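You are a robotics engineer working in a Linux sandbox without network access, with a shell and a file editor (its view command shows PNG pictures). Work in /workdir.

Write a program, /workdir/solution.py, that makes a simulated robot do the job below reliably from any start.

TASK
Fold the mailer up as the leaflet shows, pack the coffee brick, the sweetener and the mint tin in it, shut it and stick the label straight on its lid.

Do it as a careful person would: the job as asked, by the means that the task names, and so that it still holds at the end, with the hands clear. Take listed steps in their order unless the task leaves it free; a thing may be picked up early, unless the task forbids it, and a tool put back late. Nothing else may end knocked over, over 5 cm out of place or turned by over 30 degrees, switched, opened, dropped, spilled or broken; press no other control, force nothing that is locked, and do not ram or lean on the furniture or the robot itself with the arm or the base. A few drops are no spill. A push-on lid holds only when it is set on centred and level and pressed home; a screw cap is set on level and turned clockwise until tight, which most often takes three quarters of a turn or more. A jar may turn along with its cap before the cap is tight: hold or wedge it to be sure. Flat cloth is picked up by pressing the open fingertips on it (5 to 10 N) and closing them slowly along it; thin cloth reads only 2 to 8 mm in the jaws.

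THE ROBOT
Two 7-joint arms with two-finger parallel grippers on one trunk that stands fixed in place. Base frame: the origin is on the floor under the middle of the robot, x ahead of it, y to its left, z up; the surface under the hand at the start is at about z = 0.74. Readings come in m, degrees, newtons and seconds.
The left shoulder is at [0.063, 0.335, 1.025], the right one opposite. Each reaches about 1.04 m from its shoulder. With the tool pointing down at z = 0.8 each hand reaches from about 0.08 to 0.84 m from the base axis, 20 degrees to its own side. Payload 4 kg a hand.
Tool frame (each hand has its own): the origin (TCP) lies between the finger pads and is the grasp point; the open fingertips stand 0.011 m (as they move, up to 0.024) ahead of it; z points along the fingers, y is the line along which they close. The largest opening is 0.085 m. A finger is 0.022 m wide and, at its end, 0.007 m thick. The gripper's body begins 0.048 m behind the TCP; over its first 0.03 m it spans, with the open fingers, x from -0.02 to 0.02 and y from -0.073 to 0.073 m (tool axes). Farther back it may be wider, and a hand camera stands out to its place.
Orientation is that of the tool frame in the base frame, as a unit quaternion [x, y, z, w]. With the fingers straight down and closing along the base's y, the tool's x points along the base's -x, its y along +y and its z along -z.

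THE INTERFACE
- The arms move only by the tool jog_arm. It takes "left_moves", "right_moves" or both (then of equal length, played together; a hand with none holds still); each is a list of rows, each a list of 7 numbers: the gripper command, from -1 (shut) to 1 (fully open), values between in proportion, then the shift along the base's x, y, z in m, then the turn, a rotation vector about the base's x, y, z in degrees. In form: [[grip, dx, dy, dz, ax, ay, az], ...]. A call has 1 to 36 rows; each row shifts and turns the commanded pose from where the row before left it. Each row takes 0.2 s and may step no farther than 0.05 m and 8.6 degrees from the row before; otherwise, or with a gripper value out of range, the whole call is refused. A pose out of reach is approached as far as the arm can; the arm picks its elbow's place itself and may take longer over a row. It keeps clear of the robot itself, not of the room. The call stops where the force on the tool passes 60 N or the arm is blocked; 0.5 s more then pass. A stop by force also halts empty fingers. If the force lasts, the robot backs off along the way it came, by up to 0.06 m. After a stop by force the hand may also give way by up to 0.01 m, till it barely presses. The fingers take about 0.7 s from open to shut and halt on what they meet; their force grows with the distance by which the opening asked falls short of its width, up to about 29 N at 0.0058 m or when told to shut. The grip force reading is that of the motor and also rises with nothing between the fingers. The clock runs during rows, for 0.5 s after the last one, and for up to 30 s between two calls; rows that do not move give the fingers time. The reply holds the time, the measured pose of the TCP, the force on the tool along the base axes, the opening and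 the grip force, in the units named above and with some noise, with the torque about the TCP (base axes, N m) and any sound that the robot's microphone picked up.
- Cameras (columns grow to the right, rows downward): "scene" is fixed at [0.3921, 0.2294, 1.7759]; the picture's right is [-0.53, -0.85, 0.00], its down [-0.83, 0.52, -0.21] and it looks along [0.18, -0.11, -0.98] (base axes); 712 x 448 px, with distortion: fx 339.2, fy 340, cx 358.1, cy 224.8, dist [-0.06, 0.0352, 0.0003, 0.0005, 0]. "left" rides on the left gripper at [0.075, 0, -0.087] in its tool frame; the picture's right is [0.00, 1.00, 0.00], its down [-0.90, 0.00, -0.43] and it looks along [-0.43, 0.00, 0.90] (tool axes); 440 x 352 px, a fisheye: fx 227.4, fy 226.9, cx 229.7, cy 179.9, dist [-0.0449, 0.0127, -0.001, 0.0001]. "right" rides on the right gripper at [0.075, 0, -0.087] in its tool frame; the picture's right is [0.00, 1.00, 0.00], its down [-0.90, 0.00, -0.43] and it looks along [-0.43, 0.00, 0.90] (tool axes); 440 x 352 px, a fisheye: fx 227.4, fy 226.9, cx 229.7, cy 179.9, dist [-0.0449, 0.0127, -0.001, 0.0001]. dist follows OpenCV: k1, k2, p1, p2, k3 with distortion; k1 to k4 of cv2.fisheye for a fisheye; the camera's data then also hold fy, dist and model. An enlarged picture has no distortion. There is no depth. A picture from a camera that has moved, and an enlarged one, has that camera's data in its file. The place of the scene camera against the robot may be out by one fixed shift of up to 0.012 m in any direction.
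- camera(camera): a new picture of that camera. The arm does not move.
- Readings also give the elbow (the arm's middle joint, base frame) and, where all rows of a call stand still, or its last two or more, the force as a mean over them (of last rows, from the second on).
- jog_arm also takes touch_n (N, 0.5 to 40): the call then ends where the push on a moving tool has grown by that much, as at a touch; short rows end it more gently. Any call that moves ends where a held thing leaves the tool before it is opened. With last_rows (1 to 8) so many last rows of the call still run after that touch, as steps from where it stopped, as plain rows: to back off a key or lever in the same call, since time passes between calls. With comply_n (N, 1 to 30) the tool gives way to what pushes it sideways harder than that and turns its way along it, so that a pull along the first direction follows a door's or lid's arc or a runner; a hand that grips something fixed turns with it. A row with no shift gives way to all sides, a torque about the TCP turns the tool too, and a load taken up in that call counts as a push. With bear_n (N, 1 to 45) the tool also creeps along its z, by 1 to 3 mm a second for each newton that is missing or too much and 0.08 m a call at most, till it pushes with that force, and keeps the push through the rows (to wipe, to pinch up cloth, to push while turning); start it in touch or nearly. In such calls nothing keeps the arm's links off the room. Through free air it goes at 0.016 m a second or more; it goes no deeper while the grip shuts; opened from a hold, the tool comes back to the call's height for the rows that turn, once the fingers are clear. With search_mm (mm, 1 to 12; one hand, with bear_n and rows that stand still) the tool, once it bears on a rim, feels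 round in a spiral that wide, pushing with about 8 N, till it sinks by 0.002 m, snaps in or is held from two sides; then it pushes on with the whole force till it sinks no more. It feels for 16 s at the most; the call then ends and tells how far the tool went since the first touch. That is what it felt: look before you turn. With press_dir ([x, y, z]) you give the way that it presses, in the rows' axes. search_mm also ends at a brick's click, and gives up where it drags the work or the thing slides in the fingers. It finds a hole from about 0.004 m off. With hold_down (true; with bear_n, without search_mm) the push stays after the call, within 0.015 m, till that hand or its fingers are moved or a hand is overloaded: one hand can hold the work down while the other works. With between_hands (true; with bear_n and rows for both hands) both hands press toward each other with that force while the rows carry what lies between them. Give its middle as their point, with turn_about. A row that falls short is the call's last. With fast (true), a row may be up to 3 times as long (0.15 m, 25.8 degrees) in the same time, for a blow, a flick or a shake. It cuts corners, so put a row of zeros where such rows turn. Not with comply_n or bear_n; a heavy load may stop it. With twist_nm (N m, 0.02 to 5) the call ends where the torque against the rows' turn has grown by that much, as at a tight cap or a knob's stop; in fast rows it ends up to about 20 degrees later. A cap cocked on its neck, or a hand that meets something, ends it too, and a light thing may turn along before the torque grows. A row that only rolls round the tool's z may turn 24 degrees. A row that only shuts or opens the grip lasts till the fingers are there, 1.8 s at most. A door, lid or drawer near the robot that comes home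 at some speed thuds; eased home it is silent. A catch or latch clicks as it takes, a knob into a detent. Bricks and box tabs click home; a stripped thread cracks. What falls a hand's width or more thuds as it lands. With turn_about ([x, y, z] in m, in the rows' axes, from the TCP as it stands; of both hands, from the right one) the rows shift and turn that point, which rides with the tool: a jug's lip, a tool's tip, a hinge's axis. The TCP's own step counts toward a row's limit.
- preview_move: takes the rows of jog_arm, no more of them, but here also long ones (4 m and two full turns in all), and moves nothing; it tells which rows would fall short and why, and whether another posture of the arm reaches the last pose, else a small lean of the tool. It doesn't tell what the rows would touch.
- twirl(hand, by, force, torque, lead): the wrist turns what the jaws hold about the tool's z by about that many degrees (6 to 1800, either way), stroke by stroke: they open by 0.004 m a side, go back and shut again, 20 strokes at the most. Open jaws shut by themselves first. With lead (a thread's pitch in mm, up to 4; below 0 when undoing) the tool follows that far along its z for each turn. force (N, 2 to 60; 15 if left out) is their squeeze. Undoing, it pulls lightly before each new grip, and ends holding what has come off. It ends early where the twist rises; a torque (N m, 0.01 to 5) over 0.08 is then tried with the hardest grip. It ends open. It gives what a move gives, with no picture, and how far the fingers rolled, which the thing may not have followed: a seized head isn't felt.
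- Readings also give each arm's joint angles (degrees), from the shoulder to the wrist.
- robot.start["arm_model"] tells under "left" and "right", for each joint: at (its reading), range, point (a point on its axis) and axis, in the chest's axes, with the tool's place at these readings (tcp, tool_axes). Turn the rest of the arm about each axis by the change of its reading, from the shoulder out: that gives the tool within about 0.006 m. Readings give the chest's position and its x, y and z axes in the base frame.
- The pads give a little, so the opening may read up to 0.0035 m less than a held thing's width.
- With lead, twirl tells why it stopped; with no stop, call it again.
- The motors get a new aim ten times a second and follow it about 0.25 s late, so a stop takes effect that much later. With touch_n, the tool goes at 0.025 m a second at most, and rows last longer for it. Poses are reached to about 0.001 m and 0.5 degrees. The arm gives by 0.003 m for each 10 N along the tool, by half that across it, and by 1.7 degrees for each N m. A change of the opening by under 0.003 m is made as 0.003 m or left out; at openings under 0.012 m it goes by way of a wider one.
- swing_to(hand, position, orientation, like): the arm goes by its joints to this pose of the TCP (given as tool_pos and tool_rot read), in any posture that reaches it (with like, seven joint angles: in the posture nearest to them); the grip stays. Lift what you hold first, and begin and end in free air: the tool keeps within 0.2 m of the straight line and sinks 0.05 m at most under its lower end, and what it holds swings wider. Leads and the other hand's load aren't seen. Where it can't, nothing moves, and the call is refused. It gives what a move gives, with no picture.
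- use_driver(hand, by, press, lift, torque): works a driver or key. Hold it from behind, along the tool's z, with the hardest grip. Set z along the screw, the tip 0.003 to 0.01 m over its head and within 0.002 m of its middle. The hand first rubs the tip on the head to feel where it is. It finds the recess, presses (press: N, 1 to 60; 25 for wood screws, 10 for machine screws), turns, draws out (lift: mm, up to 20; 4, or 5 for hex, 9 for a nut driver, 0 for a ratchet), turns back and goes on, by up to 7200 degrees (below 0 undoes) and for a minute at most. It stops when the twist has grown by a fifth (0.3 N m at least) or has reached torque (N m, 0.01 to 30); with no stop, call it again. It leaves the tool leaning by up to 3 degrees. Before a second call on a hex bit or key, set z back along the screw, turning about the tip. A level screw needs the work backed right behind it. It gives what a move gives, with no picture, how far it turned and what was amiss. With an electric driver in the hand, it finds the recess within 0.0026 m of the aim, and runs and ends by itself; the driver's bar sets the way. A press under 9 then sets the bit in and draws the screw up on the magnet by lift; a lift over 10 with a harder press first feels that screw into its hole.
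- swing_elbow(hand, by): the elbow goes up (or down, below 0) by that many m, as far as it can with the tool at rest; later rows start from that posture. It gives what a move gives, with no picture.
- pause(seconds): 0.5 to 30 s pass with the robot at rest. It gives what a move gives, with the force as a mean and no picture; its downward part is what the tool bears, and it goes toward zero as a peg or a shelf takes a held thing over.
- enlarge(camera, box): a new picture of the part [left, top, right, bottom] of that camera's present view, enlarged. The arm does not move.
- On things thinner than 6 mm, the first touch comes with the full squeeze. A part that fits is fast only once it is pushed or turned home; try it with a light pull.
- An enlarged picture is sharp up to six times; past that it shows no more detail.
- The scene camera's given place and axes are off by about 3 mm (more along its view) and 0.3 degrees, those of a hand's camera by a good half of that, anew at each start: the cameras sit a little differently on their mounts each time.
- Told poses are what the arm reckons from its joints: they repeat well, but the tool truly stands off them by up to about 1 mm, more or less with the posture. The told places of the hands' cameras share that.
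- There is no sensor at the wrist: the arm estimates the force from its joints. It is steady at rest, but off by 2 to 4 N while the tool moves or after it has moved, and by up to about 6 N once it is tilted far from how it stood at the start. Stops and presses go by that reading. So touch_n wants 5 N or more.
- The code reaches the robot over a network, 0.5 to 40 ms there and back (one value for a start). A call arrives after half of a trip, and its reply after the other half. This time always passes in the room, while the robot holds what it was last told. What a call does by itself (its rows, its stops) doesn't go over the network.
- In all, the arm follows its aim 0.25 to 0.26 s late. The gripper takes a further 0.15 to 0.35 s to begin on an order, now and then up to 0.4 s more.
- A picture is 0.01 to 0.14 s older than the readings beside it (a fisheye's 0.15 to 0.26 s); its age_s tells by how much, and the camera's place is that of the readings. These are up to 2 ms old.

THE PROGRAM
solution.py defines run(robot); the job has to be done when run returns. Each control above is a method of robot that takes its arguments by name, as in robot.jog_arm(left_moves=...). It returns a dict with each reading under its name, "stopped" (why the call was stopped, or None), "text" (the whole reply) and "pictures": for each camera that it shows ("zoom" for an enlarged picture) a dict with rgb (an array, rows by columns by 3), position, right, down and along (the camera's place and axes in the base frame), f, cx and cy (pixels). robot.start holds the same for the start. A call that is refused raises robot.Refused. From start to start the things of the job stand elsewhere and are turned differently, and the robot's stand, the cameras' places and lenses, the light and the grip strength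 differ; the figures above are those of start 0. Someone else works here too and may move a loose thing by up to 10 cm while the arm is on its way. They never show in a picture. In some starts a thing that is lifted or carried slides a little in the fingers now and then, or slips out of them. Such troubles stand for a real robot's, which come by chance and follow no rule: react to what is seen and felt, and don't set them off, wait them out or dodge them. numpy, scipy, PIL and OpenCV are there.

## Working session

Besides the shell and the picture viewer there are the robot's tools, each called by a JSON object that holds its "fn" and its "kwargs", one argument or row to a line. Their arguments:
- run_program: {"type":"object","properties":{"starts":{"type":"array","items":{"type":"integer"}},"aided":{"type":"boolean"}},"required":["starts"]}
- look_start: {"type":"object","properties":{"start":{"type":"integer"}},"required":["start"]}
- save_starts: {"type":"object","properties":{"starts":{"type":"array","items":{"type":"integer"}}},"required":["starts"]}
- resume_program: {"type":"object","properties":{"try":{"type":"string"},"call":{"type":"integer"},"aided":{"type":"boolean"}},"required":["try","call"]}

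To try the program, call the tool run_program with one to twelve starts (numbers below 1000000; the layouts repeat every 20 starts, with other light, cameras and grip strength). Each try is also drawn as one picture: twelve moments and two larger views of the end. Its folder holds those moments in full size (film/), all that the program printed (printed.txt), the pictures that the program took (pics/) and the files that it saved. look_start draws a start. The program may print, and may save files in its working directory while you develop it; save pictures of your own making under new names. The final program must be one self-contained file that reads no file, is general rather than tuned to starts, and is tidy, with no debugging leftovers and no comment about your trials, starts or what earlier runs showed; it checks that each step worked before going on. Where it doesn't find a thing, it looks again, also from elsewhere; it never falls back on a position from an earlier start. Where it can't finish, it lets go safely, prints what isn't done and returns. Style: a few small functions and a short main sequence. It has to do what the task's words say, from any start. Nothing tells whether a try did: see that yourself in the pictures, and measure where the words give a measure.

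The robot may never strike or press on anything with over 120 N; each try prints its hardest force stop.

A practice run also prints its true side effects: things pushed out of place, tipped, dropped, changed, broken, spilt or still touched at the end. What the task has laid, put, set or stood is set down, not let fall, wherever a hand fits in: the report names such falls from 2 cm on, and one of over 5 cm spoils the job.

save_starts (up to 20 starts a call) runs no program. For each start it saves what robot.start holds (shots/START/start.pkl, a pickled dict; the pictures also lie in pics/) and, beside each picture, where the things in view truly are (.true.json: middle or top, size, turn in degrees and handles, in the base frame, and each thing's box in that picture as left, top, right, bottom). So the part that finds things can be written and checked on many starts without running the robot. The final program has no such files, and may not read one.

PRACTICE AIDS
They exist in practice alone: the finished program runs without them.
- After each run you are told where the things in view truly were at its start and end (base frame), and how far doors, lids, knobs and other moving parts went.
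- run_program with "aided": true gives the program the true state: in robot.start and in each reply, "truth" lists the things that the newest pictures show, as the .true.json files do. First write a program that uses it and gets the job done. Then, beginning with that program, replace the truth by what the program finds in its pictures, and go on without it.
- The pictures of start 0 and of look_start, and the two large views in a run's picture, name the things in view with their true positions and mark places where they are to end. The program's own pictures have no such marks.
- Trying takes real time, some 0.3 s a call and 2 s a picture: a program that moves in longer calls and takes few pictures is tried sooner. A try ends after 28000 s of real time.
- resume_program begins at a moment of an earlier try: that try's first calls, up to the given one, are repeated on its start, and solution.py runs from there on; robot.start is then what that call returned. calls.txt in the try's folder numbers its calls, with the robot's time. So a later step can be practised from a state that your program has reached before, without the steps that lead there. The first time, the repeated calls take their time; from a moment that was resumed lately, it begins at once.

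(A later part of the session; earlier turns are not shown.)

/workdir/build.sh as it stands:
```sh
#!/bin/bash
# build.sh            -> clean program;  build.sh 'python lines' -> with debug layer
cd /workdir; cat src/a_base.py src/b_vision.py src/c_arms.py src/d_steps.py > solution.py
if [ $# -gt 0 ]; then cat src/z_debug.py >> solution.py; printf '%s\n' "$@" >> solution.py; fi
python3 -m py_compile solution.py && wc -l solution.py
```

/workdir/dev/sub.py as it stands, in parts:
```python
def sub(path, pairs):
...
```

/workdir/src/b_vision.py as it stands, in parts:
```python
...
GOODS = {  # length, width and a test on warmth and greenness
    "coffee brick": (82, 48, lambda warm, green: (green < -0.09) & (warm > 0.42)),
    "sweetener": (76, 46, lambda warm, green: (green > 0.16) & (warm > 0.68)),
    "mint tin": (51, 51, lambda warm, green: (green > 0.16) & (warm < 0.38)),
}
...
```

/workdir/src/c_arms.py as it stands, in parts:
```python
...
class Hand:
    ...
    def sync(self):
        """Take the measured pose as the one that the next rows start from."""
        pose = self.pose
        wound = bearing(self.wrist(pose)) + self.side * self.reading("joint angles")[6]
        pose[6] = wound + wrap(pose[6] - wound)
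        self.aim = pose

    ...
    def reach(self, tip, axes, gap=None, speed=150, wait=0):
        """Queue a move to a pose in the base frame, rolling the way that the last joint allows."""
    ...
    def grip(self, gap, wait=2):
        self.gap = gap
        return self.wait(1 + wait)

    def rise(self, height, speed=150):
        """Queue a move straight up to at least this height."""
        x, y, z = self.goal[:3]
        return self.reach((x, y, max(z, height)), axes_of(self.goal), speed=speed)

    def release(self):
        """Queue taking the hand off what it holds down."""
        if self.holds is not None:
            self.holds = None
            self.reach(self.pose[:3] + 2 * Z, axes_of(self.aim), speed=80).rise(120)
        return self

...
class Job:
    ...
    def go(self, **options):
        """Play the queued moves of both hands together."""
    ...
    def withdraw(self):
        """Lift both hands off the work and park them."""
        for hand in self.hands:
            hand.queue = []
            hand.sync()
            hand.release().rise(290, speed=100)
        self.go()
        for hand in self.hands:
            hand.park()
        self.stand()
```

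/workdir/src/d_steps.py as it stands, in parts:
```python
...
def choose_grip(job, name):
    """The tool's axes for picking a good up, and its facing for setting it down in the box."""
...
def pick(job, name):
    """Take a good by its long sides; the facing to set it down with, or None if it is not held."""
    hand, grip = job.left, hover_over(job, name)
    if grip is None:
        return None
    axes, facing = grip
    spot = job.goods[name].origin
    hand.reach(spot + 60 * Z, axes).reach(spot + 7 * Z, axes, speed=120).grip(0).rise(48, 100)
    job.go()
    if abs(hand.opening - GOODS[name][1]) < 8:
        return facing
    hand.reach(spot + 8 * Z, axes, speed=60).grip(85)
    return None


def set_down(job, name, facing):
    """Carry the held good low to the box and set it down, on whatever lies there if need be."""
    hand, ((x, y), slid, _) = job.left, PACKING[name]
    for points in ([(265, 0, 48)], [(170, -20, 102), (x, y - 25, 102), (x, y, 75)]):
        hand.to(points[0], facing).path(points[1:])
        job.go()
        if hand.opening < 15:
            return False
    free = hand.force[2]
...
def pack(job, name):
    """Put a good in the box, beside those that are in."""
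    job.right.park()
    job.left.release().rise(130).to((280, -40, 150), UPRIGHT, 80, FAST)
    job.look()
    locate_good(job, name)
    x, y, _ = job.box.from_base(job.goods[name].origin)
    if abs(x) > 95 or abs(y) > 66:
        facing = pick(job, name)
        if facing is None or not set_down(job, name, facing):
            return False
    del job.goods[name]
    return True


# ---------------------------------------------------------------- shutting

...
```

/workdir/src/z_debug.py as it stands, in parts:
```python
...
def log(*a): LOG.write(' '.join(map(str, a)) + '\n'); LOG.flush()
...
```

```bash
cd /workdir; tail -c +28900 src/d_steps.py; cat src/z_debug.py
```

```text
([(35, 29, 120), (25, 29, 84)]).to((25, 29, 71), speed=40, wait=2)
    job.go()
    right.reach(*grip(7, 16, 3), gap=12, wait=3).reach(*grip(7, 50, 3), speed=40).rise(200)
    job.go()
    left.rise(100)
    return True


def press_label(job):
    """Press the label on, row by row, and see that it lies straight."""
    hand = job.left
    job.right.park()
    hand.to((25, 29, 100), UPRIGHT)
    job.go()
    for gap, depth, xs in ((0, 6, (0, 32, -32)), (57, 10.5, (-32, 0, 32))):
        hand.to((xs[0], LID_MIDDLE, LID_TOP + 14), gap=gap, wait=3)
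        for x in xs:
            hand.path([(x, LID_MIDDLE, LID_TOP + 10), (x, LID_MIDDLE, LID_TOP + 2)], 100)
            hand.to((x, LID_MIDDLE, LID_TOP - depth), speed=40, wait=2).rise(LID_TOP + 10, 60)
    hand.park()
    job.look()
    edges = outline(LABEL_EDGES, low=LID_TOP, high=LID_TOP)
    label, support = fit_edges(job.pictures, "light", edges, job.box)
    if support < SURE or abs(label.yaw - job.box.yaw) > 5:
        raise Unfinished("the label does not show straight on the lid")
    return True


# ---------------------------------------------------------------- the job

def attempt(job, placing, step, *arguments):
    """Do a step until its check holds; after a mishap, put the mailer in its place again."""
    trouble, upset = "its check failed", False
    for _ in range(2 * TRIES if step in (slide_blank, pack) else TRIES):
        try:
            if upset and placing[0] is not step and not placing[0](job, *placing[1:]):
                continue
            upset = False
            if step(job, *arguments):
                return
        except Blocked as blocked:
            trouble, upset = str(blocked), True
            job.withdraw()
    raise Unfinished(trouble)


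def plan(job):
    """The steps in the leaflet's order, each after the one that places the mailer for it."""
    stages = [[(survey,)], [(slide_blank,), (crease_front_wall,)],
              [(place_for_flap,), (crease_flap,), (raise_lid,), (crease_back_wall,)]]
    for hand in (job.right, job.left):
        stages.append([(step, hand) for step in (place_for_side, fold_ears, square_walls,
                                                 crease_inner_wall, raise_outer_wall, roll_inner_wall)])
    stages += [[(pack, name)] for name in PACKING]
    stages.append([(place_for_lid,), (fold_flap,), (fold_wing, job.left), (fold_wing, job.right)])
    stages += [[(step,)] for step in (shut_lid, take_label, lay_label, press_label)]
    return [(stage[0], *step) for stage in stages for step in stage]


def give_up(job, steps, trouble):
    """Say what is left, set down what is held, and take the hands away."""
    print(f"Not done: {', '.join(step[1].__name__ for step in steps)} ({trouble})")
    with contextlib.suppress(Blocked):
        job.withdraw()


def run(robot):
    job = Job(robot)
    steps = plan(job)
    try:
        while steps:
            attempt(job, *steps[0])
            steps.pop(0)
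    except (Unfinished, Blocked) as trouble:
        give_up(job, steps, trouble)


# ================================================================ DEBUG LAYER
import pickle, os, traceback
from PIL import Image
np.set_printoptions(precision=1, suppress=True, linewidth=200)
LOG = open('log.txt', 'w')
def log(*a): LOG.write(' '.join(map(str, a)) + '\n'); LOG.flush()
S = dict(n=0, T={}, now={}, looks=0)
def f0(v): return ','.join('%.0f' % e for e in v)
def ab(n): return 'lid' if n == 'mailer lid' else ''.join(w[0] for w in n.split()[1:])
def note(r):
    t = r.get('truth')
    if t and r.get('pictures'):
        for x in (t if isinstance(t, list) else t['things']):
            o = S['T'].get(x['name'])
            if o and x['name'] in ('coffee brick', 'sweetener', 'mint tin', 'label feeder') and np.linalg.norm(np.subtract(o['centre'], x['centre'])) > 0.015:
                log('   MOVED', x['name'], f0(np.multiply(o['centre'], 1000)), '->', f0(np.multiply(x['centre'], 1000)), x['yaw'], x['tilt'])
            S['T'][x['name']] = x; S['now'][x['name']] = x
def terr(f, name, m=360):
    t = S['T'].get(name)
    if t is None or f is None: return '%s: %s' % (name, f and f0((f.x, f.y, f.yaw)))
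    return 'err %.1f,%.1f,%.1f' % (f.x - t['centre'][0] * 1000, f.y - t['centre'][1] * 1000, (f.yaw - t['yaw'] + m / 2) % m - m / 2)
def angles(): return ' '.join('%s=%.0f' % (ab(n), t['now']) for n, t in sorted(S['now'].items()) if 'now' in t and n.startswith('mailer') and abs(t['now']) > 2.5)
def hs(job, hands=None):
    return ' | '.join('%s %s e%s F%s o%.1f j%s' % (h.name[0], f0(h.where), f0((h.pose[:3] - h.aim[:3]) @ job.box.axes * h.mirror), f0(h.force), h.opening, f0(h.reading('joint angles'))) for h in hands or job.hands)
_call = Job.call
def call(job, control, **a):
    S['n'] += 1
    r = _call(job, control, **a); note(r)
    for l in r['text'].split('\n'):
        if 'out of reach' in l or 'heard' in l: log('   TEXT #%d' % S['n'], l.replace('out of reach, approached as far as the arm can', 'SHORT').replace(' (1 is at the shoulder)', '')[:230])
    if r.get('stopped'): log('   STOP #%d' % S['n'], r['stopped'][:110])
    if control == 'swing_to': log('   swing #%d t=%.0f' % (S['n'], r['clock']), f0(r[a['hand'] + '_joint angles']))
    return r
Job.call = call
_go = Job.go
def go(job, **o):
    hands = [h for h in job.hands if h.queue]
    _go(job, **o)
    if hands: log('    . #%d t=%.0f' % (S['n'], job.readings['clock']), hs(job, hands))
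Job.go = go
_fit = fit_edges
def fit_edges(*a, **k):
    f, q = _fit(*a, **k); S['q'] = q; return f, q
_look = Job.look
def look(job):
    S['now'] = {}
    try: return _look(job)
    finally:
        S['looks'] += 1
        log('  look%d #%d t=%.0f' % (S['looks'], S['n'], job.readings['clock']), f0((job.box.x, job.box.y, job.box.yaw)), terr(job.box, 'mailer'), 'q=%.2f' % S['q'], angles())
        pickle.dump(dict(pics=[p.data for p in job.pictures], corr=[(c.x, c.y, c.yaw, c.scale) for c in job.correction], box=(job.box.x, job.box.y, job.box.yaw), edges=job.edges, T=S['T']), open('look%02d.pkl' % S['looks'], 'wb'))
Job.look = look
_sees = Job.sees_past
def sees(job, *pts):
    r = _sees(job, *pts); log('  sees', r, *[' '.join('%.1f' % v for v in p.sample('card', job.box.to_base(pts))) + ' |' for p in job.pictures]); return r
Job.sees_past = sees
_cal = calibrate
def calibrate(job):
    _cal(job); a, b = job.correction; log('  calib', job.calibrated, f0((a.x - b.x, a.y - b.y)), '%.2f %.4f' % (a.yaw - b.yaw, a.scale), terr(job.box, 'mailer'))
_fg = find_good
def find_good(p, name, area):
    f = _fg(p, name, area); log('  good', name, f and f0((f.x, f.y)), terr(f, name, 180)); return f
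_fl = find_label
def find_label(job, *c):
    r = _fl(job, *c); log('  label', r, terr(job.label, 'label'), 'q=%.2f' % S['q']); return r
FR = lambda f: f and (f.x, f.y, f.yaw, f.scale)
UF = lambda t: t and Frame(*t)
def save(job, k):
    pickle.dump(dict(n=S['n'], scene=job.scene.data, corr=list(map(FR, job.correction)), box=FR(job.box), label=FR(job.label), goods={k: FR(v) for k, v in job.goods.items()}, edges=job.edges, near=job.near, far=job.far, cal=job.calibrated, walls=[h.name for h in job.walls],
                     hands=[(h.gap, h.holds, h.queue, h.aim) for h in job.hands], T=S['T']), open('state%02d.pkl' % k, 'wb'))
def load(robot, path):
    d = pickle.load(open(path, 'rb'))
    robot.start['pictures'] = dict(scene=d['scene'])
    job = Job(robot)
    job.correction = tuple(map(UF, d['corr'])); job.box = UF(d['box']); job.label = UF(d['label']); job.goods = {k: UF(v) for k, v in d['goods'].items()}
    job.edges, job.near, job.far, job.calibrated = d['edges'], d['near'], d['far'], d['cal']; job.walls = {h for h in job.hands if h.name in d['walls']}
    for h, v in zip(job.hands, d['hands']): h.gap, h.holds, h.queue, h.aim = v
    S['n'], S['T'] = d['n'], d['T']
    return job
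def run(robot):
    job = load(robot, RESUME % FIRST) if RESUME else Job(robot)
    if not RESUME: note(robot.start)
    try:
        for k, (placing, step, *args) in enumerate(plan(job)):
            if k < FIRST: continue
            if k > LAST: break
            save(job, k); S['k'] = k
            attempt(job, placing, step, *args)
            if step is survey: log('  near %.0f far %.0f label' % (job.near, job.far), terr(job.label, 'label'))
        EXTRA(job)
        log('END t=%.0f' % job.readings['clock'])
    except (Unfinished, Blocked) as e: log('UNFINISHED', e)
    except Exception: log(traceback.format_exc())
    save(job, 99)
def logged(step):
    def inner(job, *a):
        log('== %d %s %s #%d t=%.0f' % (S['k'], step.__name__, ' '.join(getattr(x, 'name', str(x)) for x in a), S['n'], job.readings['clock']))
        S['tries'] = S.get('tries', 0) + 1 if S.get('last') == S['k'] else 1; S['last'] = S['k']
        if S['tries'] > DEBUG_TRIES + 2 * (step.__name__ in ('slide_blank', 'pack')): raise Unfinished('debug tries')
        try: r = step(job, *a)
        except Blocked as e: log('  BLOCKED', str(e)[:150], hs(job)); raise
        if not r: log('  FAILED')
        return r
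    inner.__name__ = step.__name__
    return inner
for _n in 'survey slide_blank crease_front_wall place_for_flap crease_flap raise_lid crease_back_wall place_for_side fold_ears square_walls crease_inner_wall raise_outer_wall roll_inner_wall pack place_for_lid fold_flap fold_wing shut_lid take_label lay_label press_label'.split(): globals()[_n] = logged(globals()[_n])
def EXTRA(job): pass
RESUME, FIRST, LAST, DEBUG_TRIES = None, 0, 99, 3
```

```bash
cd /workdir; cat src/b_vision.py
```

```text
# ---------------------------------------------------------------- vision

def outline(*chains, low=0.0, high=2.4, sides=(1,)):
    """Samples (x, y, low z, high z, outward x, outward y) of edges that run anticlockwise."""
    samples = []
    for chain, side in itertools.product(chains, sides):
        for start, end in zip(np.array(chain[:-1], float), np.array(chain[1:], float)):
            along, count = unit(end - start), max(1, int(np.linalg.norm(end - start) / 6))
            for x, y in np.linspace(start, end, count + 2)[1:-1]:
                samples.append((side * x, y, low, high, side * along[1], -along[0]))
    return np.array(samples)


BOTH = (1, -1)
PANEL = ([(180, -64), (246, -61)], [(249, -47), (249, -23)], [(246, -21), (246, 21)],
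         [(249, 23), (249, 47)], [(246, 61), (180, 64)])
PANELS = outline(*PANEL, sides=BOTH)
FLAT_FRONT = outline([(12, -135), (100, -135), (137, -131.5), (162, -118), (162, -72)], sides=BOTH)
FLAT_LID = outline([(162, 72), (162, 118), (137, 131.5)],
                   [(118, 147), (135, 165), (152, 193), (152, 238), (92.5, 258.5)], sides=BOTH)
FLAT_FLAP = outline([(87.5, 270), (87.5, 303)], [(62, 328.5), (0, 328.5)], sides=BOTH)
BLANK = np.vstack([PANELS, FLAT_FRONT, FLAT_LID, FLAT_FLAP])
FRONT_WALL = outline([(12, -67.7), (98, -67.7)], high=69.7, sides=BOTH)
BACK_WALL = outline([(92, 67.7), (0, 67.7)], high=71.3, sides=BOTH)
SIDE_WALL = [(104.4, -66), (104.4, 66)]
LABEL_TOP = 75.0
LABEL_EDGES = [(-47.5, -47.5), (47.5, -47.5), (47.5, 47.5), (-47.5, 47.5), (-47.5, -47.5)]
LABEL = outline(LABEL_EDGES, low=LABEL_TOP, high=LABEL_TOP)
FEEDER = outline([(60, -24), (60, 95), (-60, 95), (-60, -24)], high=LABEL_TOP)  # in the label's frame
PLAN_STEP = 4.0
PLAN = grid(np.arange(100, 1100, PLAN_STEP), np.arange(-640, 640, PLAN_STEP))
SURE = 0.35  # the support from which a fit of edges is trusted
BLUE, BROWN = 0.3, 0.68  # on the card layer, the table lies under the one and card over the other
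GOODS = {  # length, width and a test on warmth and greenness
    "coffee brick": (82, 48, lambda warm, green: (green < -0.09) & (warm > 0.42)),
    "sweetener": (76, 46, lambda warm, green: (green > 0.16) & (warm > 0.68)),
    "mint tin": (51, 51, lambda warm, green: (green > 0.16) & (warm < 0.38)),
}


class Picture:
    """A camera's picture as layers of light and of colour, measured from the table's blue."""

    def __init__(self, data):
        self.data = data
        self.position = 1000 * np.array(data["position"]) - TABLE
        self.axes = np.array([data["right"], data["down"], data["along"]], float)
        smooth = cv2.GaussianBlur(np.asarray(data["rgb"], np.float32), (0, 0), 0.8)
        red, green, blue = np.moveaxis(np.log(smooth + 8), -1, 0)
        light = np.minimum(red, blue)
        warm, green = red - blue, green - (red + blue) / 2
        table = warm < np.percentile(warm[::4, ::4], 15)
        warm, green = warm - np.median(warm[table]), green - np.median(green[table])
        light -= np.median(light[table])
        card = warm / np.clip(np.percentile(warm[::4, ::4], 88), 0.45, 0.72)
        self.layers = {"light": light, "warm": warm, "green": green, "card": card}

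    def correct(self, seen, true):
        """Move the camera so that what it saw at one frame lies at the other."""
        self.position = true.to_base(seen.from_base(self.position))
        self.axes = self.axes @ seen.axes @ true.axes.T
        return self

    def pixels(self, points):
        x, y, z = np.moveaxis((points - self.position) @ self.axes.T, -1, 0)
        z = np.where(z > 1, z, np.nan)
        u, v, k = x / z, y / z, self.data.get("dist")
        r2 = u * u + v * v + 1e-12
        if self.data.get("model") == "fisheye":
            t = np.arctan(np.sqrt(r2))
            stretch = t * np.polyval([k[3], k[2], k[1], k[0], 1], t * t) / np.sqrt(r2)
            u, v = u * stretch, v * stretch
        elif k is not None:
            stretch = np.polyval([k[4], k[1], k[0], 1], r2)
            u, v = (u * stretch + 2 * k[2] * u * v + k[3] * (r2 + 2 * u * u),
                    v * stretch + 2 * k[3] * u * v + k[2] * (r2 + 2 * v * v))
        return (self.data["f"] * u + self.data["cx"] - 0.5,
                self.data.get("fy", self.data["f"]) * v + self.data["cy"] - 0.5)

    def sample(self, layer, points):
        """The layer's values where the points show; NaN outside the picture."""
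        u, v = np.nan_to_num(self.pixels(points), nan=-9)
        return ndimage.map_coordinates(self.layers[layer], [v, u], order=1, cval=np.nan)


def silhouette(picture, frame, edges):
    """The edges as points and normals in the frame: a wall's foot from outside, else its top."""
    normals = np.column_stack([edges[:, 4:], np.zeros(len(edges))])
    points = edges[:, :3].copy()
    inside = np.sum((frame.from_base(picture.position) - points) * normals, 1) < 0
    points[inside, 2] = edges[inside, 3]
    return points, normals


def edge_offsets(picture, layer, points, normals, reach):
    """How far out along each normal the thing's edge shows; NaN where it does not."""
    steps = np.arange(-reach - 4, reach + 4.1, 0.5)
    profile = picture.sample(layer, points[:, None] + steps[:, None] * normals[:, None])
    slope = np.nan_to_num(ndimage.gaussian_filter1d(profile, 2.0, order=1, mode="nearest"))
    best, rows = 8 + slope[:, 8:-8].argmin(1), np.arange(len(points))
    inner, outer = profile[rows, best - 8], profile[rows, best + 8]
    if layer == "card":
        found = (inner > 0.55) & (outer < np.minimum(0.7, inner - 0.3))
    else:
        found = inner - outer > 0.15
    return np.where(found & (np.abs(steps[best]) < reach), steps[best], np.nan)


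def fit_edges(pictures, layer, edges, frame, free_scale=False):
    """The nearby frame that fits the pictures, and how well they pin its weaker direction (1 is well)."""
    prior = np.diag([0.3, 0.3, 1e3, 2e3 if free_scale else 1e12])
    for reach in (14, 7, 4):
        rows, offsets = [], []
        for picture in pictures:
            p, n = silhouette(picture, frame, edges)
            offsets.append(edge_offsets(picture, layer, frame.to_base(p), n @ frame.axes.T, reach))
            rows.append(np.column_stack([n[:, :2], np.cross(p, n)[:, 2], np.sum(p * n, 1)]))
        rows, offsets = np.vstack(rows), np.concatenate(offsets)
        rows, offsets = rows[np.isfinite(offsets)], offsets[np.isfinite(offsets)]
        step = np.zeros(4)
        for width in np.geomspace(reach, 1.5, 6):
            weighted = rows.T / (1 + ((offsets - rows @ step) / width) ** 2) ** 2
            step = np.linalg.solve(weighted @ rows + prior, weighted @ offsets)
        x, y, _ = frame.to_base([step[0], step[1], 0])
        frame = Frame(x, y, frame.yaw + np.degrees(step[2]), frame.scale + step[3])
    normals = rows[np.abs(offsets - rows @ step) < 2, :2]
    seen, known = (np.linalg.eigvalsh(each.T @ each)[0] for each in (normals, edges[:, 4:]))
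    return frame, seen / known


def search(picture, plan, points, weights, centres, yaws):
    """The frame at which weighted points score most on a plan view made from the picture."""
    plan, eye, best = np.nan_to_num(plan), picture.position, (-np.inf, None)
    centres = centres.reshape(-1, 1, 3)
    stretch = (eye[2] / (eye[2] - points[:, 2]))[:, None]
    for yaw in yaws:
        ground = eye[:2] + (centres + points @ turn(Z * yaw).T - eye)[..., :2] * stretch
        cells = np.rint((ground - PLAN[0, 0, :2]) / PLAN_STEP).astype(int)
        scores = plan.take(cells[..., 0] * plan.shape[1] + cells[..., 1], mode="clip") @ weights
        if scores.max() > best[0]:
            best = (scores.max(), Frame(*centres[scores.argmax(), 0, :2], yaw))
    return best[1]


def search_card(picture, edges, guess, spread, swing):
    """A rough frame of the mailer within so many mm and degrees of a guess."""
    points, normals = silhouette(picture, guess, edges[::1 + len(edges) // 100])
    plan = np.clip((picture.sample("card", PLAN) - 0.45) / 0.25, -1, 1)
    weights = np.repeat([1.0, -1.0], len(points))
    for step, margin in ((12, 12), (3, 5)):
        span = np.arange(-spread, spread + 1, step)
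        yaws = guess.yaw + np.arange(-swing, swing + 0.1, step / 3)
        probes = np.vstack([points - margin * normals, points + margin * normals])
        guess = search(picture, plan, probes, weights, grid(guess.x + span, guess.y + span), yaws)
        spread, swing = 15, 5
    return guess


def search_square(picture, centres):
    """A rough frame of the label, as a white square whose turn is known to a quarter."""
    points, normals = silhouette(picture, Frame(0, 0, 0), LABEL[::2])
    probes = np.vstack([points - 7 * normals, points + 7 * normals])
    weights = np.repeat([1.0, -1.0], len(points))
    plan = ndimage.grey_closing(np.nan_to_num(picture.sample("light", PLAN)), size=3).clip(-0.2, 0.4)
    rough = search(picture, plan, probes, weights, centres, np.arange(0, 90, 6))
    span = np.arange(-12, 13, 2)
    return search(picture, plan, probes, weights, grid(rough.x + span, rough.y + span),
                  rough.yaw + np.arange(-8, 9, 2))


def search_label(pictures, centres):
    """The label's frame, with y toward the dark feeder's body; None if it does not show."""
    def feeder_fit(frame):
        steps = []
        for picture in pictures:
            points, normals = silhouette(picture, frame, FEEDER)
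            inner, outer = (picture.sample("light", frame.to_base(points + margin * normals))
                            for margin in (-6, 6))
            steps.append(np.clip(outer - inner, -0.3, 0.3) * (inner < 0))
        return np.nansum(steps)

    fits = [fit_edges([each], "light", LABEL, search_square(each, centres)) for each in pictures]
    label, support = max(fits, key=lambda fit: fit[1])
    turns = [Frame(label.x, label.y, wrap(label.yaw + 90 * quarter)) for quarter in range(4)]
    return max(turns, key=feeder_fit) if support > SURE else None


def find_good(pictures, name, area):
    """The frame of a good, x along its length, on a grid of points; None if it does not show."""
    length, width, test = GOODS[name]
    step, best = area[1, 0, 0] - area[0, 0, 0], (40, None)
    for picture in pictures:
        mask = test(picture.sample("warm", area), picture.sample("green", area)).astype(np.uint8)
        mask = cv2.morphologyEx(mask, cv2.MORPH_CLOSE, np.ones((int(34 / step) | 1,) * 2))
        for contour in cv2.findContours(mask.T.copy(), cv2.RETR_EXTERNAL, cv2.CHAIN_APPROX_SIMPLE)[0]:
            centre, size, angle = cv2.minAreaRect(contour)
            misfit = abs(max(size) * step - length) + abs(min(size) * step - width)
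            if misfit < best[0]:
                x, y = area[0, 0, :2] + step * np.array(centre)
                best = (misfit, Frame(x, y, angle + 90 * (size[1] > size[0])))
    return best[1]


def table_depth(picture):
    """Where the free table begins and ends in front of the robot."""
    table = picture.sample("card", PLAN) < BLUE
    table = ndimage.binary_opening(table, np.ones((3, 3)))
    xs, ys = PLAN[:, 0, 0], PLAN[0, :, 1]
    near = xs[np.argmax(table[:, (ys > -400) & (ys < 300)].mean(1) > 0.12)]
    ends = xs[::-1][table[::-1, (ys > -150) & (ys < 100)].argmax(0)]
    return near, np.percentile(ends, 30)
```

```bash
cd /workdir; cat dev/sub.py; cat > /tmp/e.py <<'EOF'
exec(open('dev/sub.py').read())
sub('c_arms.py',[
('''        """Lift both hands off the work and park them."""
        for hand in self.hands:
            hand.queue = []
            hand.sync()
            hand.release()''','''        """Let go of the card, lift both hands off the work and park them."""
        for hand in self.hands:
            hand.queue = []
            hand.sync()
            if hand.opening > hand.gap + 1.2:
                hand.grip(hand.opening + 20)
            hand.release()'''),
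])
sub('d_steps.py',[
('''    hand.reach(spot + 60 * Z, axes).reach(spot + 7 * Z, axes, speed=120).grip(0).rise(48, 100)
    job.go()
    if abs(hand.opening - GOODS[name][1]) < 8:
        return facing
    hand.reach(spot + 8 * Z, axes, speed=60).grip(85)
    return None
''','''    hand.reach(spot + 60 * Z, axes).reach(spot + 7 * Z, axes, speed=120).grip(0).rise(48, 100)
    job.go()
    if abs(hand.opening - GOODS[name][1]) < 8:
        return facing
    hand.reach(spot + 8 * Z, axes, speed=60).grip(85)
    return None


def put_back(job, name):
    """Set a good that is still in the hand down where it was taken from."""
    hand, spot = job.left, job.goods[name].origin
    if hand.gap == 0 and hand.opening > 15:
        axes, _ = choose_grip(job, name)
        hand.rise(110).reach(spot + 110 * Z, axes).reach(spot + 8 * Z, axes, speed=80).grip(85)
        job.go()
'''),
('''        facing = pick(job, name)
        if facing is None or not set_down(job, name, facing):
            return False
''','''        try:
            facing = pick(job, name)
            if facing is None or not set_down(job, name, facing):
                return False
        except Blocked:
            put_back(job, name)
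            raise
'''),
('''    """Say what is left, set down what is held, and take the hands away."""''','''    """Say what is left, take the hands away and open them."""'''),
('''        job.withdraw()


def run''','''        job.withdraw()
        for hand in job.hands:
            hand.grip(85)
        job.go()


def run'''),
])
EOF
python3 /tmp/e.py && ./build.sh 'LAST=99' && timeout 500 python3 dev/dry.py 8 2>&1 | tail -5
```

```text
def sub(path, pairs):
    s=open('/workdir/src/'+path).read()
    for a,b in pairs:
        if isinstance(a,tuple):
            i=s.index(a[0]); j=s.index(a[1],i); s=s[:i]+b+s[j:]
        else:
            assert s.count(a)==1,(a,s.count(a)); s=s.replace(a,b)
    open('/workdir/src/'+path,'w').write(s)
1451 solution.py
 8 403,-30(c0) 350,-30(c0) 470,30(c35) 470,-100(c0) 510,30(c0) t=512 raise_lid/r:363-669,161 fold_flap/l:466-721,122 take_label/r:512-555,172 lay_label/r:258-307,257 press_label/r:261-466,257
{'survey': 8, 'slide_blank': 8, 'crease_front_wall': 31, 'place_for_flap': 9, 'crease_flap': 26, 'raise_lid': 23, 'crease_back_wall': 15, 'place_for_side.r': 9, 'fold_ears.r': 28, 'square_walls.r': 13, 'crease_inner_wall.r': 14, 'raise_outer_wall.r': 12, 'roll_inner_wall.r': 18, 'place_for_side.l': 10, 'fold_ears.l': 28, 'square_walls.l': 13, 'crease_inner_wall.l': 14, 'raise_outer_wall.l': 12, 'roll_inner_wall.l': 18, 'pack.c': 23, 'pack.s': 27, 'pack.m': 18, 'place_for_lid': 9, 'fold_flap': 14, 'fold_wing.l': 16, 'fold_wing.r': 20, 'shut_lid': 22, 'take_label': 15, 'lay_label': 19, 'press_label': 21}
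```

{"fn": "run_program", "kwargs": {
  "starts": [28,29,37,25],
  "aided": true
}}

```text
start 28: the program ran to its end; ended at 594 s after 261 calls; force stops 0; side effects: none; picture: runs/084_start28/film.png
truly, at the start (base frame, m): mailer middle [0.387, -0.024, 0.741], turned -74.0 degrees; coffee brick middle [0.286, 0.326, 0.751], turned 3.0 degrees; mailer inside top [0.391, -0.022, 0.743], turned -74.0 degrees; sweetener middle [0.56, 0.247, 0.75], turned 91.0 degrees; mint tin middle [0.665, 0.208, 0.75], turned 42.0 degrees; label middle [0.471, -0.395, 0.815], turned -66.0 degrees; mailer right back ear middle [0.519, -0.12, 0.741], turned to 0.0 degrees (shut 90.0, open 0.0); mailer right wall top middle [0.437, -0.192, 0.741], turned to 0.0 degrees (shut 90.0, open 0.0); mailer right inner wall middle [0.447, -0.228, 0.741], turned to 0.0 degrees (shut 90.0, open 0.0); mailer right outer wall middle [0.426, -0.156, 0.741], turned to 0.0 degrees (shut 90.0, open 0.0); label feeder middle [0.503, -0.38, 0.777], turned -66.0 degrees; mailer right lid wing middle [0.614, -0.08, 0.741], turned to 0.0 degrees (shut 90.0, open 0.0); mailer right front ear middle [0.328, -0.176, 0.741], turned to -0.0 degrees (shut 90.0, open 0.0); mailer back wall middle [0.484, 0.005, 0.741], turned to -0.0 degrees (shut 90.0, open 0.0); mailer left lid wing middle [0.548, 0.146, 0.741], turned to 0.0 degrees (shut 90.0, open 0.0); mailer left back ear middle [0.447, 0.129, 0.741], turned to 0.0 degrees (shut 90.0, open 0.0)
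truly, at the end (base frame, m): label middle [0.514, 0.031, 0.81], turned -91.0 degrees; label feeder middle [0.503, -0.38, 0.777], turned -66.0 degrees; green coffee capsule middle [0.43, -0.52, 0.762], turned -23.0 degrees; purple coffee capsule middle [0.345, -0.52, 0.762], turned -90.0 degrees; mailer left wall top middle [0.511, 0.134, 0.811], turned to 88.2 degrees (shut 90.0, open 0.0); purple coffee capsule middle [0.43, -0.605, 0.762], turned 4.0 degrees; green coffee capsule middle [0.345, -0.605, 0.762], turned 71.0 degrees; pod tier middle [0.56, -0.55, 0.755], turned -90.0 degrees; mailer left outer wall middle [0.511, 0.138, 0.776], turned to 89.6 degrees (shut 90.0, open 0.0); mailer left lid wing middle [0.512, 0.126, 0.782], turned to 89.4 degrees (shut 90.0, open 0.0); mailer left inner wall middle [0.511, 0.13, 0.777], turned to 91.2 degrees (shut 90.0, open 0.0); mill crank middle [0.555, 0.623, 0.758], turned -90.0 degrees; mailer right wall top middle [0.511, -0.066, 0.811], turned to 89.1 degrees (shut 90.0, open 0.0); spacer sleeve middle [0.355, -0.69, 0.756], turned -90.0 degrees; mailer right outer wall middle [0.511, -0.07, 0.776], turned to 89.6 degrees (shut 90.0, open 0.0); mailer right lid wing middle [0.511, -0.058, 0.782], turned to 89.2 degrees (shut 90.0, open 0.0)
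truly, parts that move: mailer right back ear turns from 90 (shut) to 0 (open) degrees: 0 at the start, -21.9 to 90 on the way, 89.6 at the end; mailer right wall top turns from 90 (shut) to 0 (open) degrees: 0 at the start, 0 to 93.4 on the way, 89.1 at the end; mailer right inner wall turns from 90 (shut) to 0 (open) degrees: 0 at the start, 0 to 121.4 on the way, 90.3 at the end; mailer right outer wall turns from 90 (shut) to 0 (open) degrees: 0 at the start, 0 to 90.4 on the way, 89.6 at the end; mailer right lid wing turns from 90 (shut) to 0 (open) degrees: 0 at the start, -1 to 99.2 on the way, 89.2 at the end; mailer right front ear turns from 90 (shut) to 0 (open) degrees: -0 at the start, -31.9 to 156.7 on the way, 89.6 at the end; mailer back wall turns from 90 (shut) to 0 (open) degrees: -0 at the start, -0.1 to 147 on the way, 90.5 at the end; mailer left lid wing turns from 90 (shut) to 0 (open) degrees: 0 at the start, 0 to 89.5 on the way, 89.4 at the end

start 29: the program ran to its end; ended at 663 s after 294 calls; force stops 0; side effects: none; picture: runs/084_start29/film.png
truly, at the start (base frame, m): mailer middle [0.504, -0.139, 0.741], turned 14.0 degrees; coffee brick middle [0.359, 0.243, 0.751], turned 22.0 degrees; mailer inside top [0.503, -0.135, 0.743], turned 14.0 degrees; sweetener middle [0.535, 0.237, 0.75], turned 179.0 degrees; mint tin middle [0.664, 0.228, 0.75], turned -2.0 degrees; label middle [0.649, -0.33, 0.815], turned -128.0 degrees; mailer front wall middle [0.529, -0.236, 0.741], turned to 0.0 degrees (shut 90.0, open 0.0); label feeder middle [0.677, -0.352, 0.777], turned -128.0 degrees; mailer right front ear middle [0.655, -0.204, 0.741], turned to -0.0 degrees (shut 90.0, open 0.0); mailer left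 front ear middle [0.402, -0.267, 0.741], turned to -0.0 degrees (shut 90.0, open 0.0); mailer tuck flap middle [0.432, 0.149, 0.741], turned to -0.0 degrees (shut 90.0, open 0.0); mailer right lid wing middle [0.57, 0.086, 0.741], turned to 0.0 degrees (shut 90.0, open 0.0); mailer right outer wall middle [0.638, -0.105, 0.741], turned to 0.0 degrees (shut 90.0, open 0.0); mailer left outer wall middle [0.37, -0.172, 0.741], turned to 0.0 degrees (shut 90.0, open 0.0); green coffee capsule middle [0.48, -0.52, 0.762], turned -23.0 degrees; mailer lid middle [0.456, 0.056, 0.741], turned to 0.0 degrees (shut 90.0, open 0.0)
truly, at the end (base frame, m): label middle [0.473, 0.013, 0.81], turned -82.0 degrees; purple coffee capsule middle [0.395, -0.52, 0.762], turned -90.0 degrees; green coffee capsule middle [0.48, -0.52, 0.762], turned -23.0 degrees; mailer left wall top middle [0.461, 0.121, 0.811], turned to 87.2 degrees (shut 90.0, open 0.0); green coffee capsule middle [0.395, -0.605, 0.762], turned 71.0 degrees; purple coffee capsule middle [0.48, -0.605, 0.762], turned 4.0 degrees; mailer left outer wall middle [0.461, 0.124, 0.776], turned to 89.6 degrees (shut 90.0, open 0.0); mailer left lid wing middle [0.462, 0.113, 0.782], turned to 89.2 degrees (shut 90.0, open 0.0); mailer left inner wall middle [0.461, 0.117, 0.777], turned to 92.2 degrees (shut 90.0, open 0.0); mailer right wall top middle [0.463, -0.079, 0.811], turned to 87.7 degrees (shut 90.0, open 0.0); label feeder middle [0.677, -0.352, 0.777], turned -128.0 degrees; pod tier middle [0.61, -0.55, 0.755], turned -90.0 degrees; mailer right outer wall middle [0.463, -0.083, 0.776], turned to 89.6 degrees (shut 90.0, open 0.0); mailer right lid wing middle [0.463, -0.071, 0.782], turned to 89.3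 degrees (shut 90.0, open 0.0); mailer right inner wall middle [0.462, -0.076, 0.777], turned to 91.7 degrees (shut 90.0, open 0.0); mill crank middle [0.605, 0.623, 0.758], turned -90.0 degrees
truly, parts that move: mailer front wall turns from 90 (shut) to 0 (open) degrees: 0 at the start, 0 to 106.5 on the way, 89.3 at the end; mailer right front ear turns from 90 (shut) to 0 (open) degrees: -0 at the start, -32.3 to 158.4 on the way, 89.6 at the end; mailer left front ear turns from 90 (shut) to 0 (open) degrees: -0 at the start, -32.3 to 162.1 on the way, 89.6 at the end; mailer tuck flap turns from 90 (shut) to 0 (open) degrees: -0 at the start, -9.2 to 98.2 on the way, 88.1 at the end; mailer right lid wing turns from 90 (shut) to 0 (open) degrees: 0 at the start, -1.3 to 114.2 on the way, 89.3 at the end; mailer right outer wall turns from 90 (shut) to 0 (open) degrees: 0 at the start, 0 to 90.4 on the way, 89.6 at the end; mailer left outer wall turns from 90 (shut) to 0 (open) degrees: 0 at the start, -9.7 to 90.4 on the way, 89.6 at the end; mailer lid turns from 90 (shut) to 0 (open) degrees: 0 at the start, -1.3 to 91.5 on the way, 91.5 at the end

start 37: the program ran to its end; ended at 481 s after 184 calls; force stops 0; side effects: parcel label feed is still touched; parcel label is still touched; parcel left side is still touched; picture: runs/084_start37/film.png
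truly, at the start (base frame, m): mailer middle [0.586, 0.1, 0.741], turned -94.0 degrees; coffee brick middle [0.427, 0.331, 0.751], turned 68.0 degrees; mailer inside top [0.59, 0.1, 0.743], turned -94.0 degrees; sweetener middle [0.53, 0.426, 0.75], turned -144.0 degrees; mint tin middle [0.754, 0.308, 0.75], turned -78.0 degrees; label middle [0.488, -0.298, 0.815], turned -86.0 degrees; mailer left inner wall middle [0.6, 0.313, 0.741], turned to 0.0 degrees (shut 90.0, open 0.0); mailer right front ear middle [0.479, -0.023, 0.741], turned to -0.0 degrees (shut 90.0, open 0.0); mailer left wall top middle [0.597, 0.276, 0.741], turned to 0.0 degrees (shut 90.0, open 0.0); mailer left front ear middle [0.495, 0.236, 0.741], turned to -0.0 degrees (shut 90.0, open 0.0); mailer left outer wall middle [0.595, 0.238, 0.741], turned to 0.0 degrees (shut 90.0, open 0.0); mailer front wall middle [0.486, 0.107, 0.741], turned to 0.0 degrees (shut 90.0, open 0.0); mailer right outer wall middle [0.578, -0.038, 0.741], turned to 0.0 degrees (shut 90.0, open 0.0); mailer right wall top middle [0.575, -0.075, 0.741], turned to 0.0 degrees (shut 90.0, open 0.0); mailer right inner wall middle [0.573, -0.113, 0.741], turned to 0.0 degrees (shut 90.0, open 0.0); mailer left back ear middle [0.694, 0.224, 0.741], turned to 0.0 degrees (shut 90.0, open 0.0)
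truly, at the end (base frame, m): mailer middle [0.534, -0.121, 0.741], turned -79.0 degrees; coffee brick middle [0.446, 0.419, 0.751], turned 109.0 degrees; mailer inside top [0.538, -0.12, 0.743], turned -79.0 degrees; sweetener middle [0.53, 0.427, 0.75], turned -144.0 degrees; mint tin middle [0.754, 0.308, 0.75], turned -78.0 degrees; label middle [0.489, -0.297, 0.815], turned -86.0 degrees; mailer left back ear middle [0.551, -0.007, 0.774], turned to 72.8 degrees (shut 90.0, open 0.0); mailer left outer wall middle [0.509, 0.015, 0.741], turned to -0.0 degrees (shut 90.0, open 0.0); mailer left front ear middle [0.475, -0.019, 0.776], turned to 68.6 degrees (shut 90.0, open 0.0); mailer front wall middle [0.467, -0.133, 0.776], turned to 88.0 degrees (shut 90.0, open 0.0); mailer left wall top middle [0.502, 0.052, 0.742], turned to 0.4 degrees (shut 90.0, open 0.0); mailer right inner wall middle [0.552, -0.216, 0.777], turned to 90.8 degrees (shut 90.0, open 0.0); mailer back wall middle [0.599, -0.109, 0.776], turned to 90.5 degrees (shut 90.0, open 0.0); mailer right outer wall middle [0.553, -0.223, 0.776], turned to 89.6 degrees (shut 90.0, open 0.0); mailer right wall top middle [0.552, -0.22, 0.811], turned to 88.7 degrees (shut 90.0, open 0.0); mailer left inner wall middle [0.495, 0.089, 0.742], turned to 0.1 degrees (shut 90.0, open 0.0)
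truly, parts that move: mailer left inner wall turns from 90 (shut) to 0 (open) degrees: 0 at the start, 0 to 4.2 on the way, 0.1 at the end; mailer right front ear turns from 90 (shut) to 0 (open) degrees: -0 at the start, -26.1 to 157.5 on the way, 89.6 at the end; mailer left wall top turns from 90 (shut) to 0 (open) degrees: 0 at the start, -0.7 to 3 on the way, 0.4 at the end; mailer left front ear turns from 90 (shut) to 0 (open) degrees: -0 at the start, -26.1 to 127.4 on the way, 68.6 at the end; mailer left outer wall turns from 90 (shut) to 0 (open) degrees: 0 at the start, -7.1 to 2.3 on the way, -0 at the end; mailer front wall turns from 90 (shut) to 0 (open) degrees: 0 at the start, 0 to 101.8 on the way, 88 at the end; mailer right outer wall turns from 90 (shut) to 0 (open) degrees: 0 at the start, 0 to 90.4 on the way, 89.6 at the end; mailer right wall top turns from 90 (shut) to 0 (open) degrees: 0 at the start, 0 to 93 on the way, 88.7 at the end

start 25: the program ran to its end; ended at 619 s after 275 calls; force stops 1, the hardest at 60 N; side effects: none; picture: runs/084_start25/film.png
truly, at the start (base frame, m): mailer middle [0.403, 0.038, 0.741], turned -93.0 degrees; coffee brick middle [0.56, 0.287, 0.751], turned -100.0 degrees; mailer inside top [0.407, 0.038, 0.743], turned -93.0 degrees; sweetener middle [0.299, 0.313, 0.75], turned 70.0 degrees; mint tin middle [0.685, 0.244, 0.75], turned 115.0 degrees; label middle [0.489, -0.303, 0.815], turned -69.0 degrees; mailer left inner wall middle [0.413, 0.251, 0.741], turned to 0.0 degrees (shut 90.0, open 0.0); mailer left wall top middle [0.412, 0.214, 0.741], turned to 0.0 degrees (shut 90.0, open 0.0); mailer right outer wall middle [0.396, -0.1, 0.741], turned to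 0.0 degrees (shut 90.0, open 0.0); mailer right back ear middle [0.496, -0.096, 0.741], turned to 0.0 degrees (shut 90.0, open 0.0); mailer right wall top middle [0.395, -0.137, 0.741], turned to 0.0 degrees (shut 90.0, open 0.0); mailer left back ear middle [0.509, 0.163, 0.741], turned to 0.0 degrees (shut 90.0, open 0.0); mailer right inner wall middle [0.393, -0.175, 0.741], turned to 0.0 degrees (shut 90.0, open 0.0); mailer left outer wall middle [0.41, 0.176, 0.741], turned to 0.0 degrees (shut 90.0, open 0.0); label feeder middle [0.522, -0.291, 0.777], turned -69.0 degrees; mailer right front ear middle [0.297, -0.087, 0.741], turned to -0.0 degrees (shut 90.0, open 0.0)
truly, at the end (base frame, m): label middle [0.516, 0.035, 0.81], turned -90.0 degrees; green coffee capsule middle [0.43, -0.42, 0.762], turned -23.0 degrees; purple coffee capsule middle [0.345, -0.42, 0.762], turned -90.0 degrees; purple coffee capsule middle [0.43, -0.505, 0.762], turned 4.0 degrees; label feeder middle [0.524, -0.291, 0.777], turned -68.0 degrees; green coffee capsule middle [0.345, -0.505, 0.762], turned 71.0 degrees; pod tier middle [0.56, -0.45, 0.755], turned -90.0 degrees; mailer left wall top middle [0.51, 0.134, 0.81], turned to 92.1 degrees (shut 90.0, open 0.0); spacer sleeve middle [0.355, -0.59, 0.756], turned -90.0 degrees; mailer left outer wall middle [0.51, 0.138, 0.776], turned to 89.6 degrees (shut 90.0, open 0.0); mailer left lid wing middle [0.511, 0.127, 0.782], turned to 89.2 degrees (shut 90.0, open 0.0); mailer left inner wall middle [0.51, 0.131, 0.776], turned to 87.3 degrees (shut 90.0, open 0.0); pod tower base middle [0.495, -0.625, 0.799], turned -90.0 degrees; tower knob middle [0.355, -0.66, 0.761], turned -90.0 degrees; mailer right wall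 top middle [0.51, -0.066, 0.81], turned to 90.5 degrees (shut 90.0, open 0.0); mailer right outer wall middle [0.51, -0.069, 0.776], turned to 89.6 degrees (shut 90.0, open 0.0)
truly, parts that move: mailer left inner wall turns from 90 (shut) to 0 (open) degrees: 0 at the start, 0 to 121.3 on the way, 87.3 at the end; mailer left wall top turns from 90 (shut) to 0 (open) degrees: 0 at the start, -0.6 to 94.1 on the way, 92.1 at the end; mailer right outer wall turns from 90 (shut) to 0 (open) degrees: 0 at the start, 0 to 90.4 on the way, 89.6 at the end; mailer right back ear turns from 90 (shut) to 0 (open) degrees: 0 at the start, -23.2 to 90 on the way, 89.6 at the end; mailer right wall top turns from 90 (shut) to 0 (open) degrees: 0 at the start, 0 to 94.1 on the way, 90.5 at the end; mailer left back ear turns from 90 (shut) to 0 (open) degrees: 0 at the start, -23.2 to 90.3 on the way, 90 at the end; mailer right inner wall turns from 90 (shut) to 0 (open) degrees: 0 at the start, 0 to 122 on the way, 88.9 at the end; mailer left outer wall turns from 90 (shut) to 0 (open) degrees: 0 at the start, -5.1 to 90.4 on the way, 89.6 at the end
```

```bash
cd /workdir; cat > lg.sh <<'EOF'
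#!/bin/bash
grep -v '^    \. \|sees True\|  good ' runs/$1/log.txt | cut -c1-${2:-170}
EOF
chmod +x lg.sh; for s in 28 29 25 37; do echo "#### $s"; grep 'FAILED\|BLOCKED\|UNFIN\|END\|STOP\|MOVED\|Trace\|heard' -B0 runs/084_start$s/log.txt | cut -c1-150; done
```

```text
#### 28
   STOP #110 stopped in row 20 (right hand): the held thing left the tool; the commanded pose is now the measured one
--
   TEXT #113 heard: click, click
--
   TEXT #153 heard: click, click
--
   MOVED coffee brick 286,326,751 -> 476,-76,754 -177.0 0
--
   MOVED coffee brick 476,-76,754 -> 476,-56,754 179.0 0
   MOVED sweetener 560,247,750 -> 483,-120,753 0.0 0
--
   MOVED mint tin 665,208,750 -> 475,-154,753 41.0 0
--
   MOVED coffee brick 477,-57,754 -> 512,85,754 178.0 0
   MOVED sweetener 486,-106,753 -> 520,35,753 -6.0 0
   MOVED mint tin 475,-154,753 -> 507,-12,753 39.0 0
--
   STOP #218 stopped in row 5 (right hand): the held thing left the tool; the commanded pose is now the measured one
--
   STOP #234 stopped in row 4 (left hand): the held thing left the tool; the commanded pose is now the measured one
--
END t=594
#### 29
  FAILED
--
   STOP #116 stopped in row 19 (right hand): the held thing left the tool; the commanded pose is now the measured one
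--
   TEXT #119 heard: click, click
--
   STOP #158 stopped in row 13 (left hand): the held thing left the tool; the commanded pose is now the measured one
   STOP #159 stopped in row 8 (left hand): the held thing left the tool; the commanded pose is now the measured one
--
   TEXT #162 heard: click, click
--
   MOVED coffee brick 359,243,751 -> 481,-100,754 -174.0 0
--
   MOVED coffee brick 481,-100,754 -> 480,-80,754 -178.0 0
   MOVED sweetener 535,237,750 -> 483,-145,753 -175.0 0
--
   MOVED mint tin 664,228,750 -> 480,-185,753 -2.0 0
--
   MOVED coffee brick 480,-81,754 -> 516,84,754 177.0 0
   MOVED sweetener 482,-136,753 -> 514,28,753 178.0 0
   MOVED mint tin 480,-185,753 -> 507,-21,753 -7.0 0
--
   STOP #230 stopped in row 4 (right hand): the held thing left the tool; the commanded pose is now the measured one
--
   STOP #243 stopped in row 11 (left hand): the held thing left the tool; the commanded pose is now the measured one
   STOP #245 stopped in row 36 (right hand): the arm was blocked; the commanded pose is now the measured one
  BLOCKED stopped in row 36 (right hand): the arm was blocked; the commanded pose is now the measured one l 105,-20,44 e0,0,1 F1,-0,-0 o59.6 j27,46,37
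--
   MOVED coffee brick 518,83,754 -> 485,74,754 -180.0 0
   MOVED sweetener 517,27,753 -> 489,19,753 -180.0 0
--
  BLOCKED the mailer has been moved l 142,35,140 e-0,0,-1 F1,1,-1 o59.6 j25,35,39,106,-58,68,-48 | r 221,58,269 e-0,1,-1 F1,-0,0 o84.0 j-12,32,-48,77,
--
   STOP #264 stopped in row 4 (left hand): the held thing left the tool; the commanded pose is now the measured one
--
UNFINISHED the label does not show straight on the lid
#### 25
   MOVED coffee brick 560,287,751 -> 581,291,751 -88.0 0
--
   STOP #110 stopped in row 18 (right hand): the held thing left the tool; the commanded pose is now the measured one
--
   TEXT #113 heard: click, click
--
   STOP #131 stopped in row 13 (right hand): the force on the tool passed its limit at 60 N (the readings are from after th
--
  BLOCKED stopped in row 13 (right hand): the force on the tool passed its limit at 60 N (the readings are from after the stop); the commanded pose is
--
   TEXT #164 heard: click, click
--
   MOVED coffee brick 582,291,751 -> 481,-59,754 0.0 0
--
   MOVED coffee brick 481,-59,754 -> 483,-38,754 -4.0 0
   MOVED sweetener 298,313,750 -> 481,-103,753 180.0 0
--
   MOVED mint tin 685,244,750 -> 473,-141,753 114.0 0
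--
   MOVED coffee brick 482,-39,754 -> 513,87,754 -4.0 0
   MOVED sweetener 481,-93,753 -> 513,33,753 176.0 0
   MOVED mint tin 473,-141,753 -> 505,-15,753 115.0 0
--
   STOP #232 stopped in row 5 (right hand): the held thing left the tool; the commanded pose is now the measured one
--
   STOP #248 stopped in row 4 (left hand): the held thing left the tool; the commanded pose is now the measured one
--
END t=618
#### 37
   MOVED coffee brick 427,331,751 -> 446,419,751 109.0 0
--
  FAILED
--
   STOP #120 stopped in row 15 (right hand): the held thing left the tool; the commanded pose is now the measured one
--
   TEXT #123 heard: click, click
--
  FAILED
--
  FAILED
--
  FAILED
UNFINISHED its check failed
```

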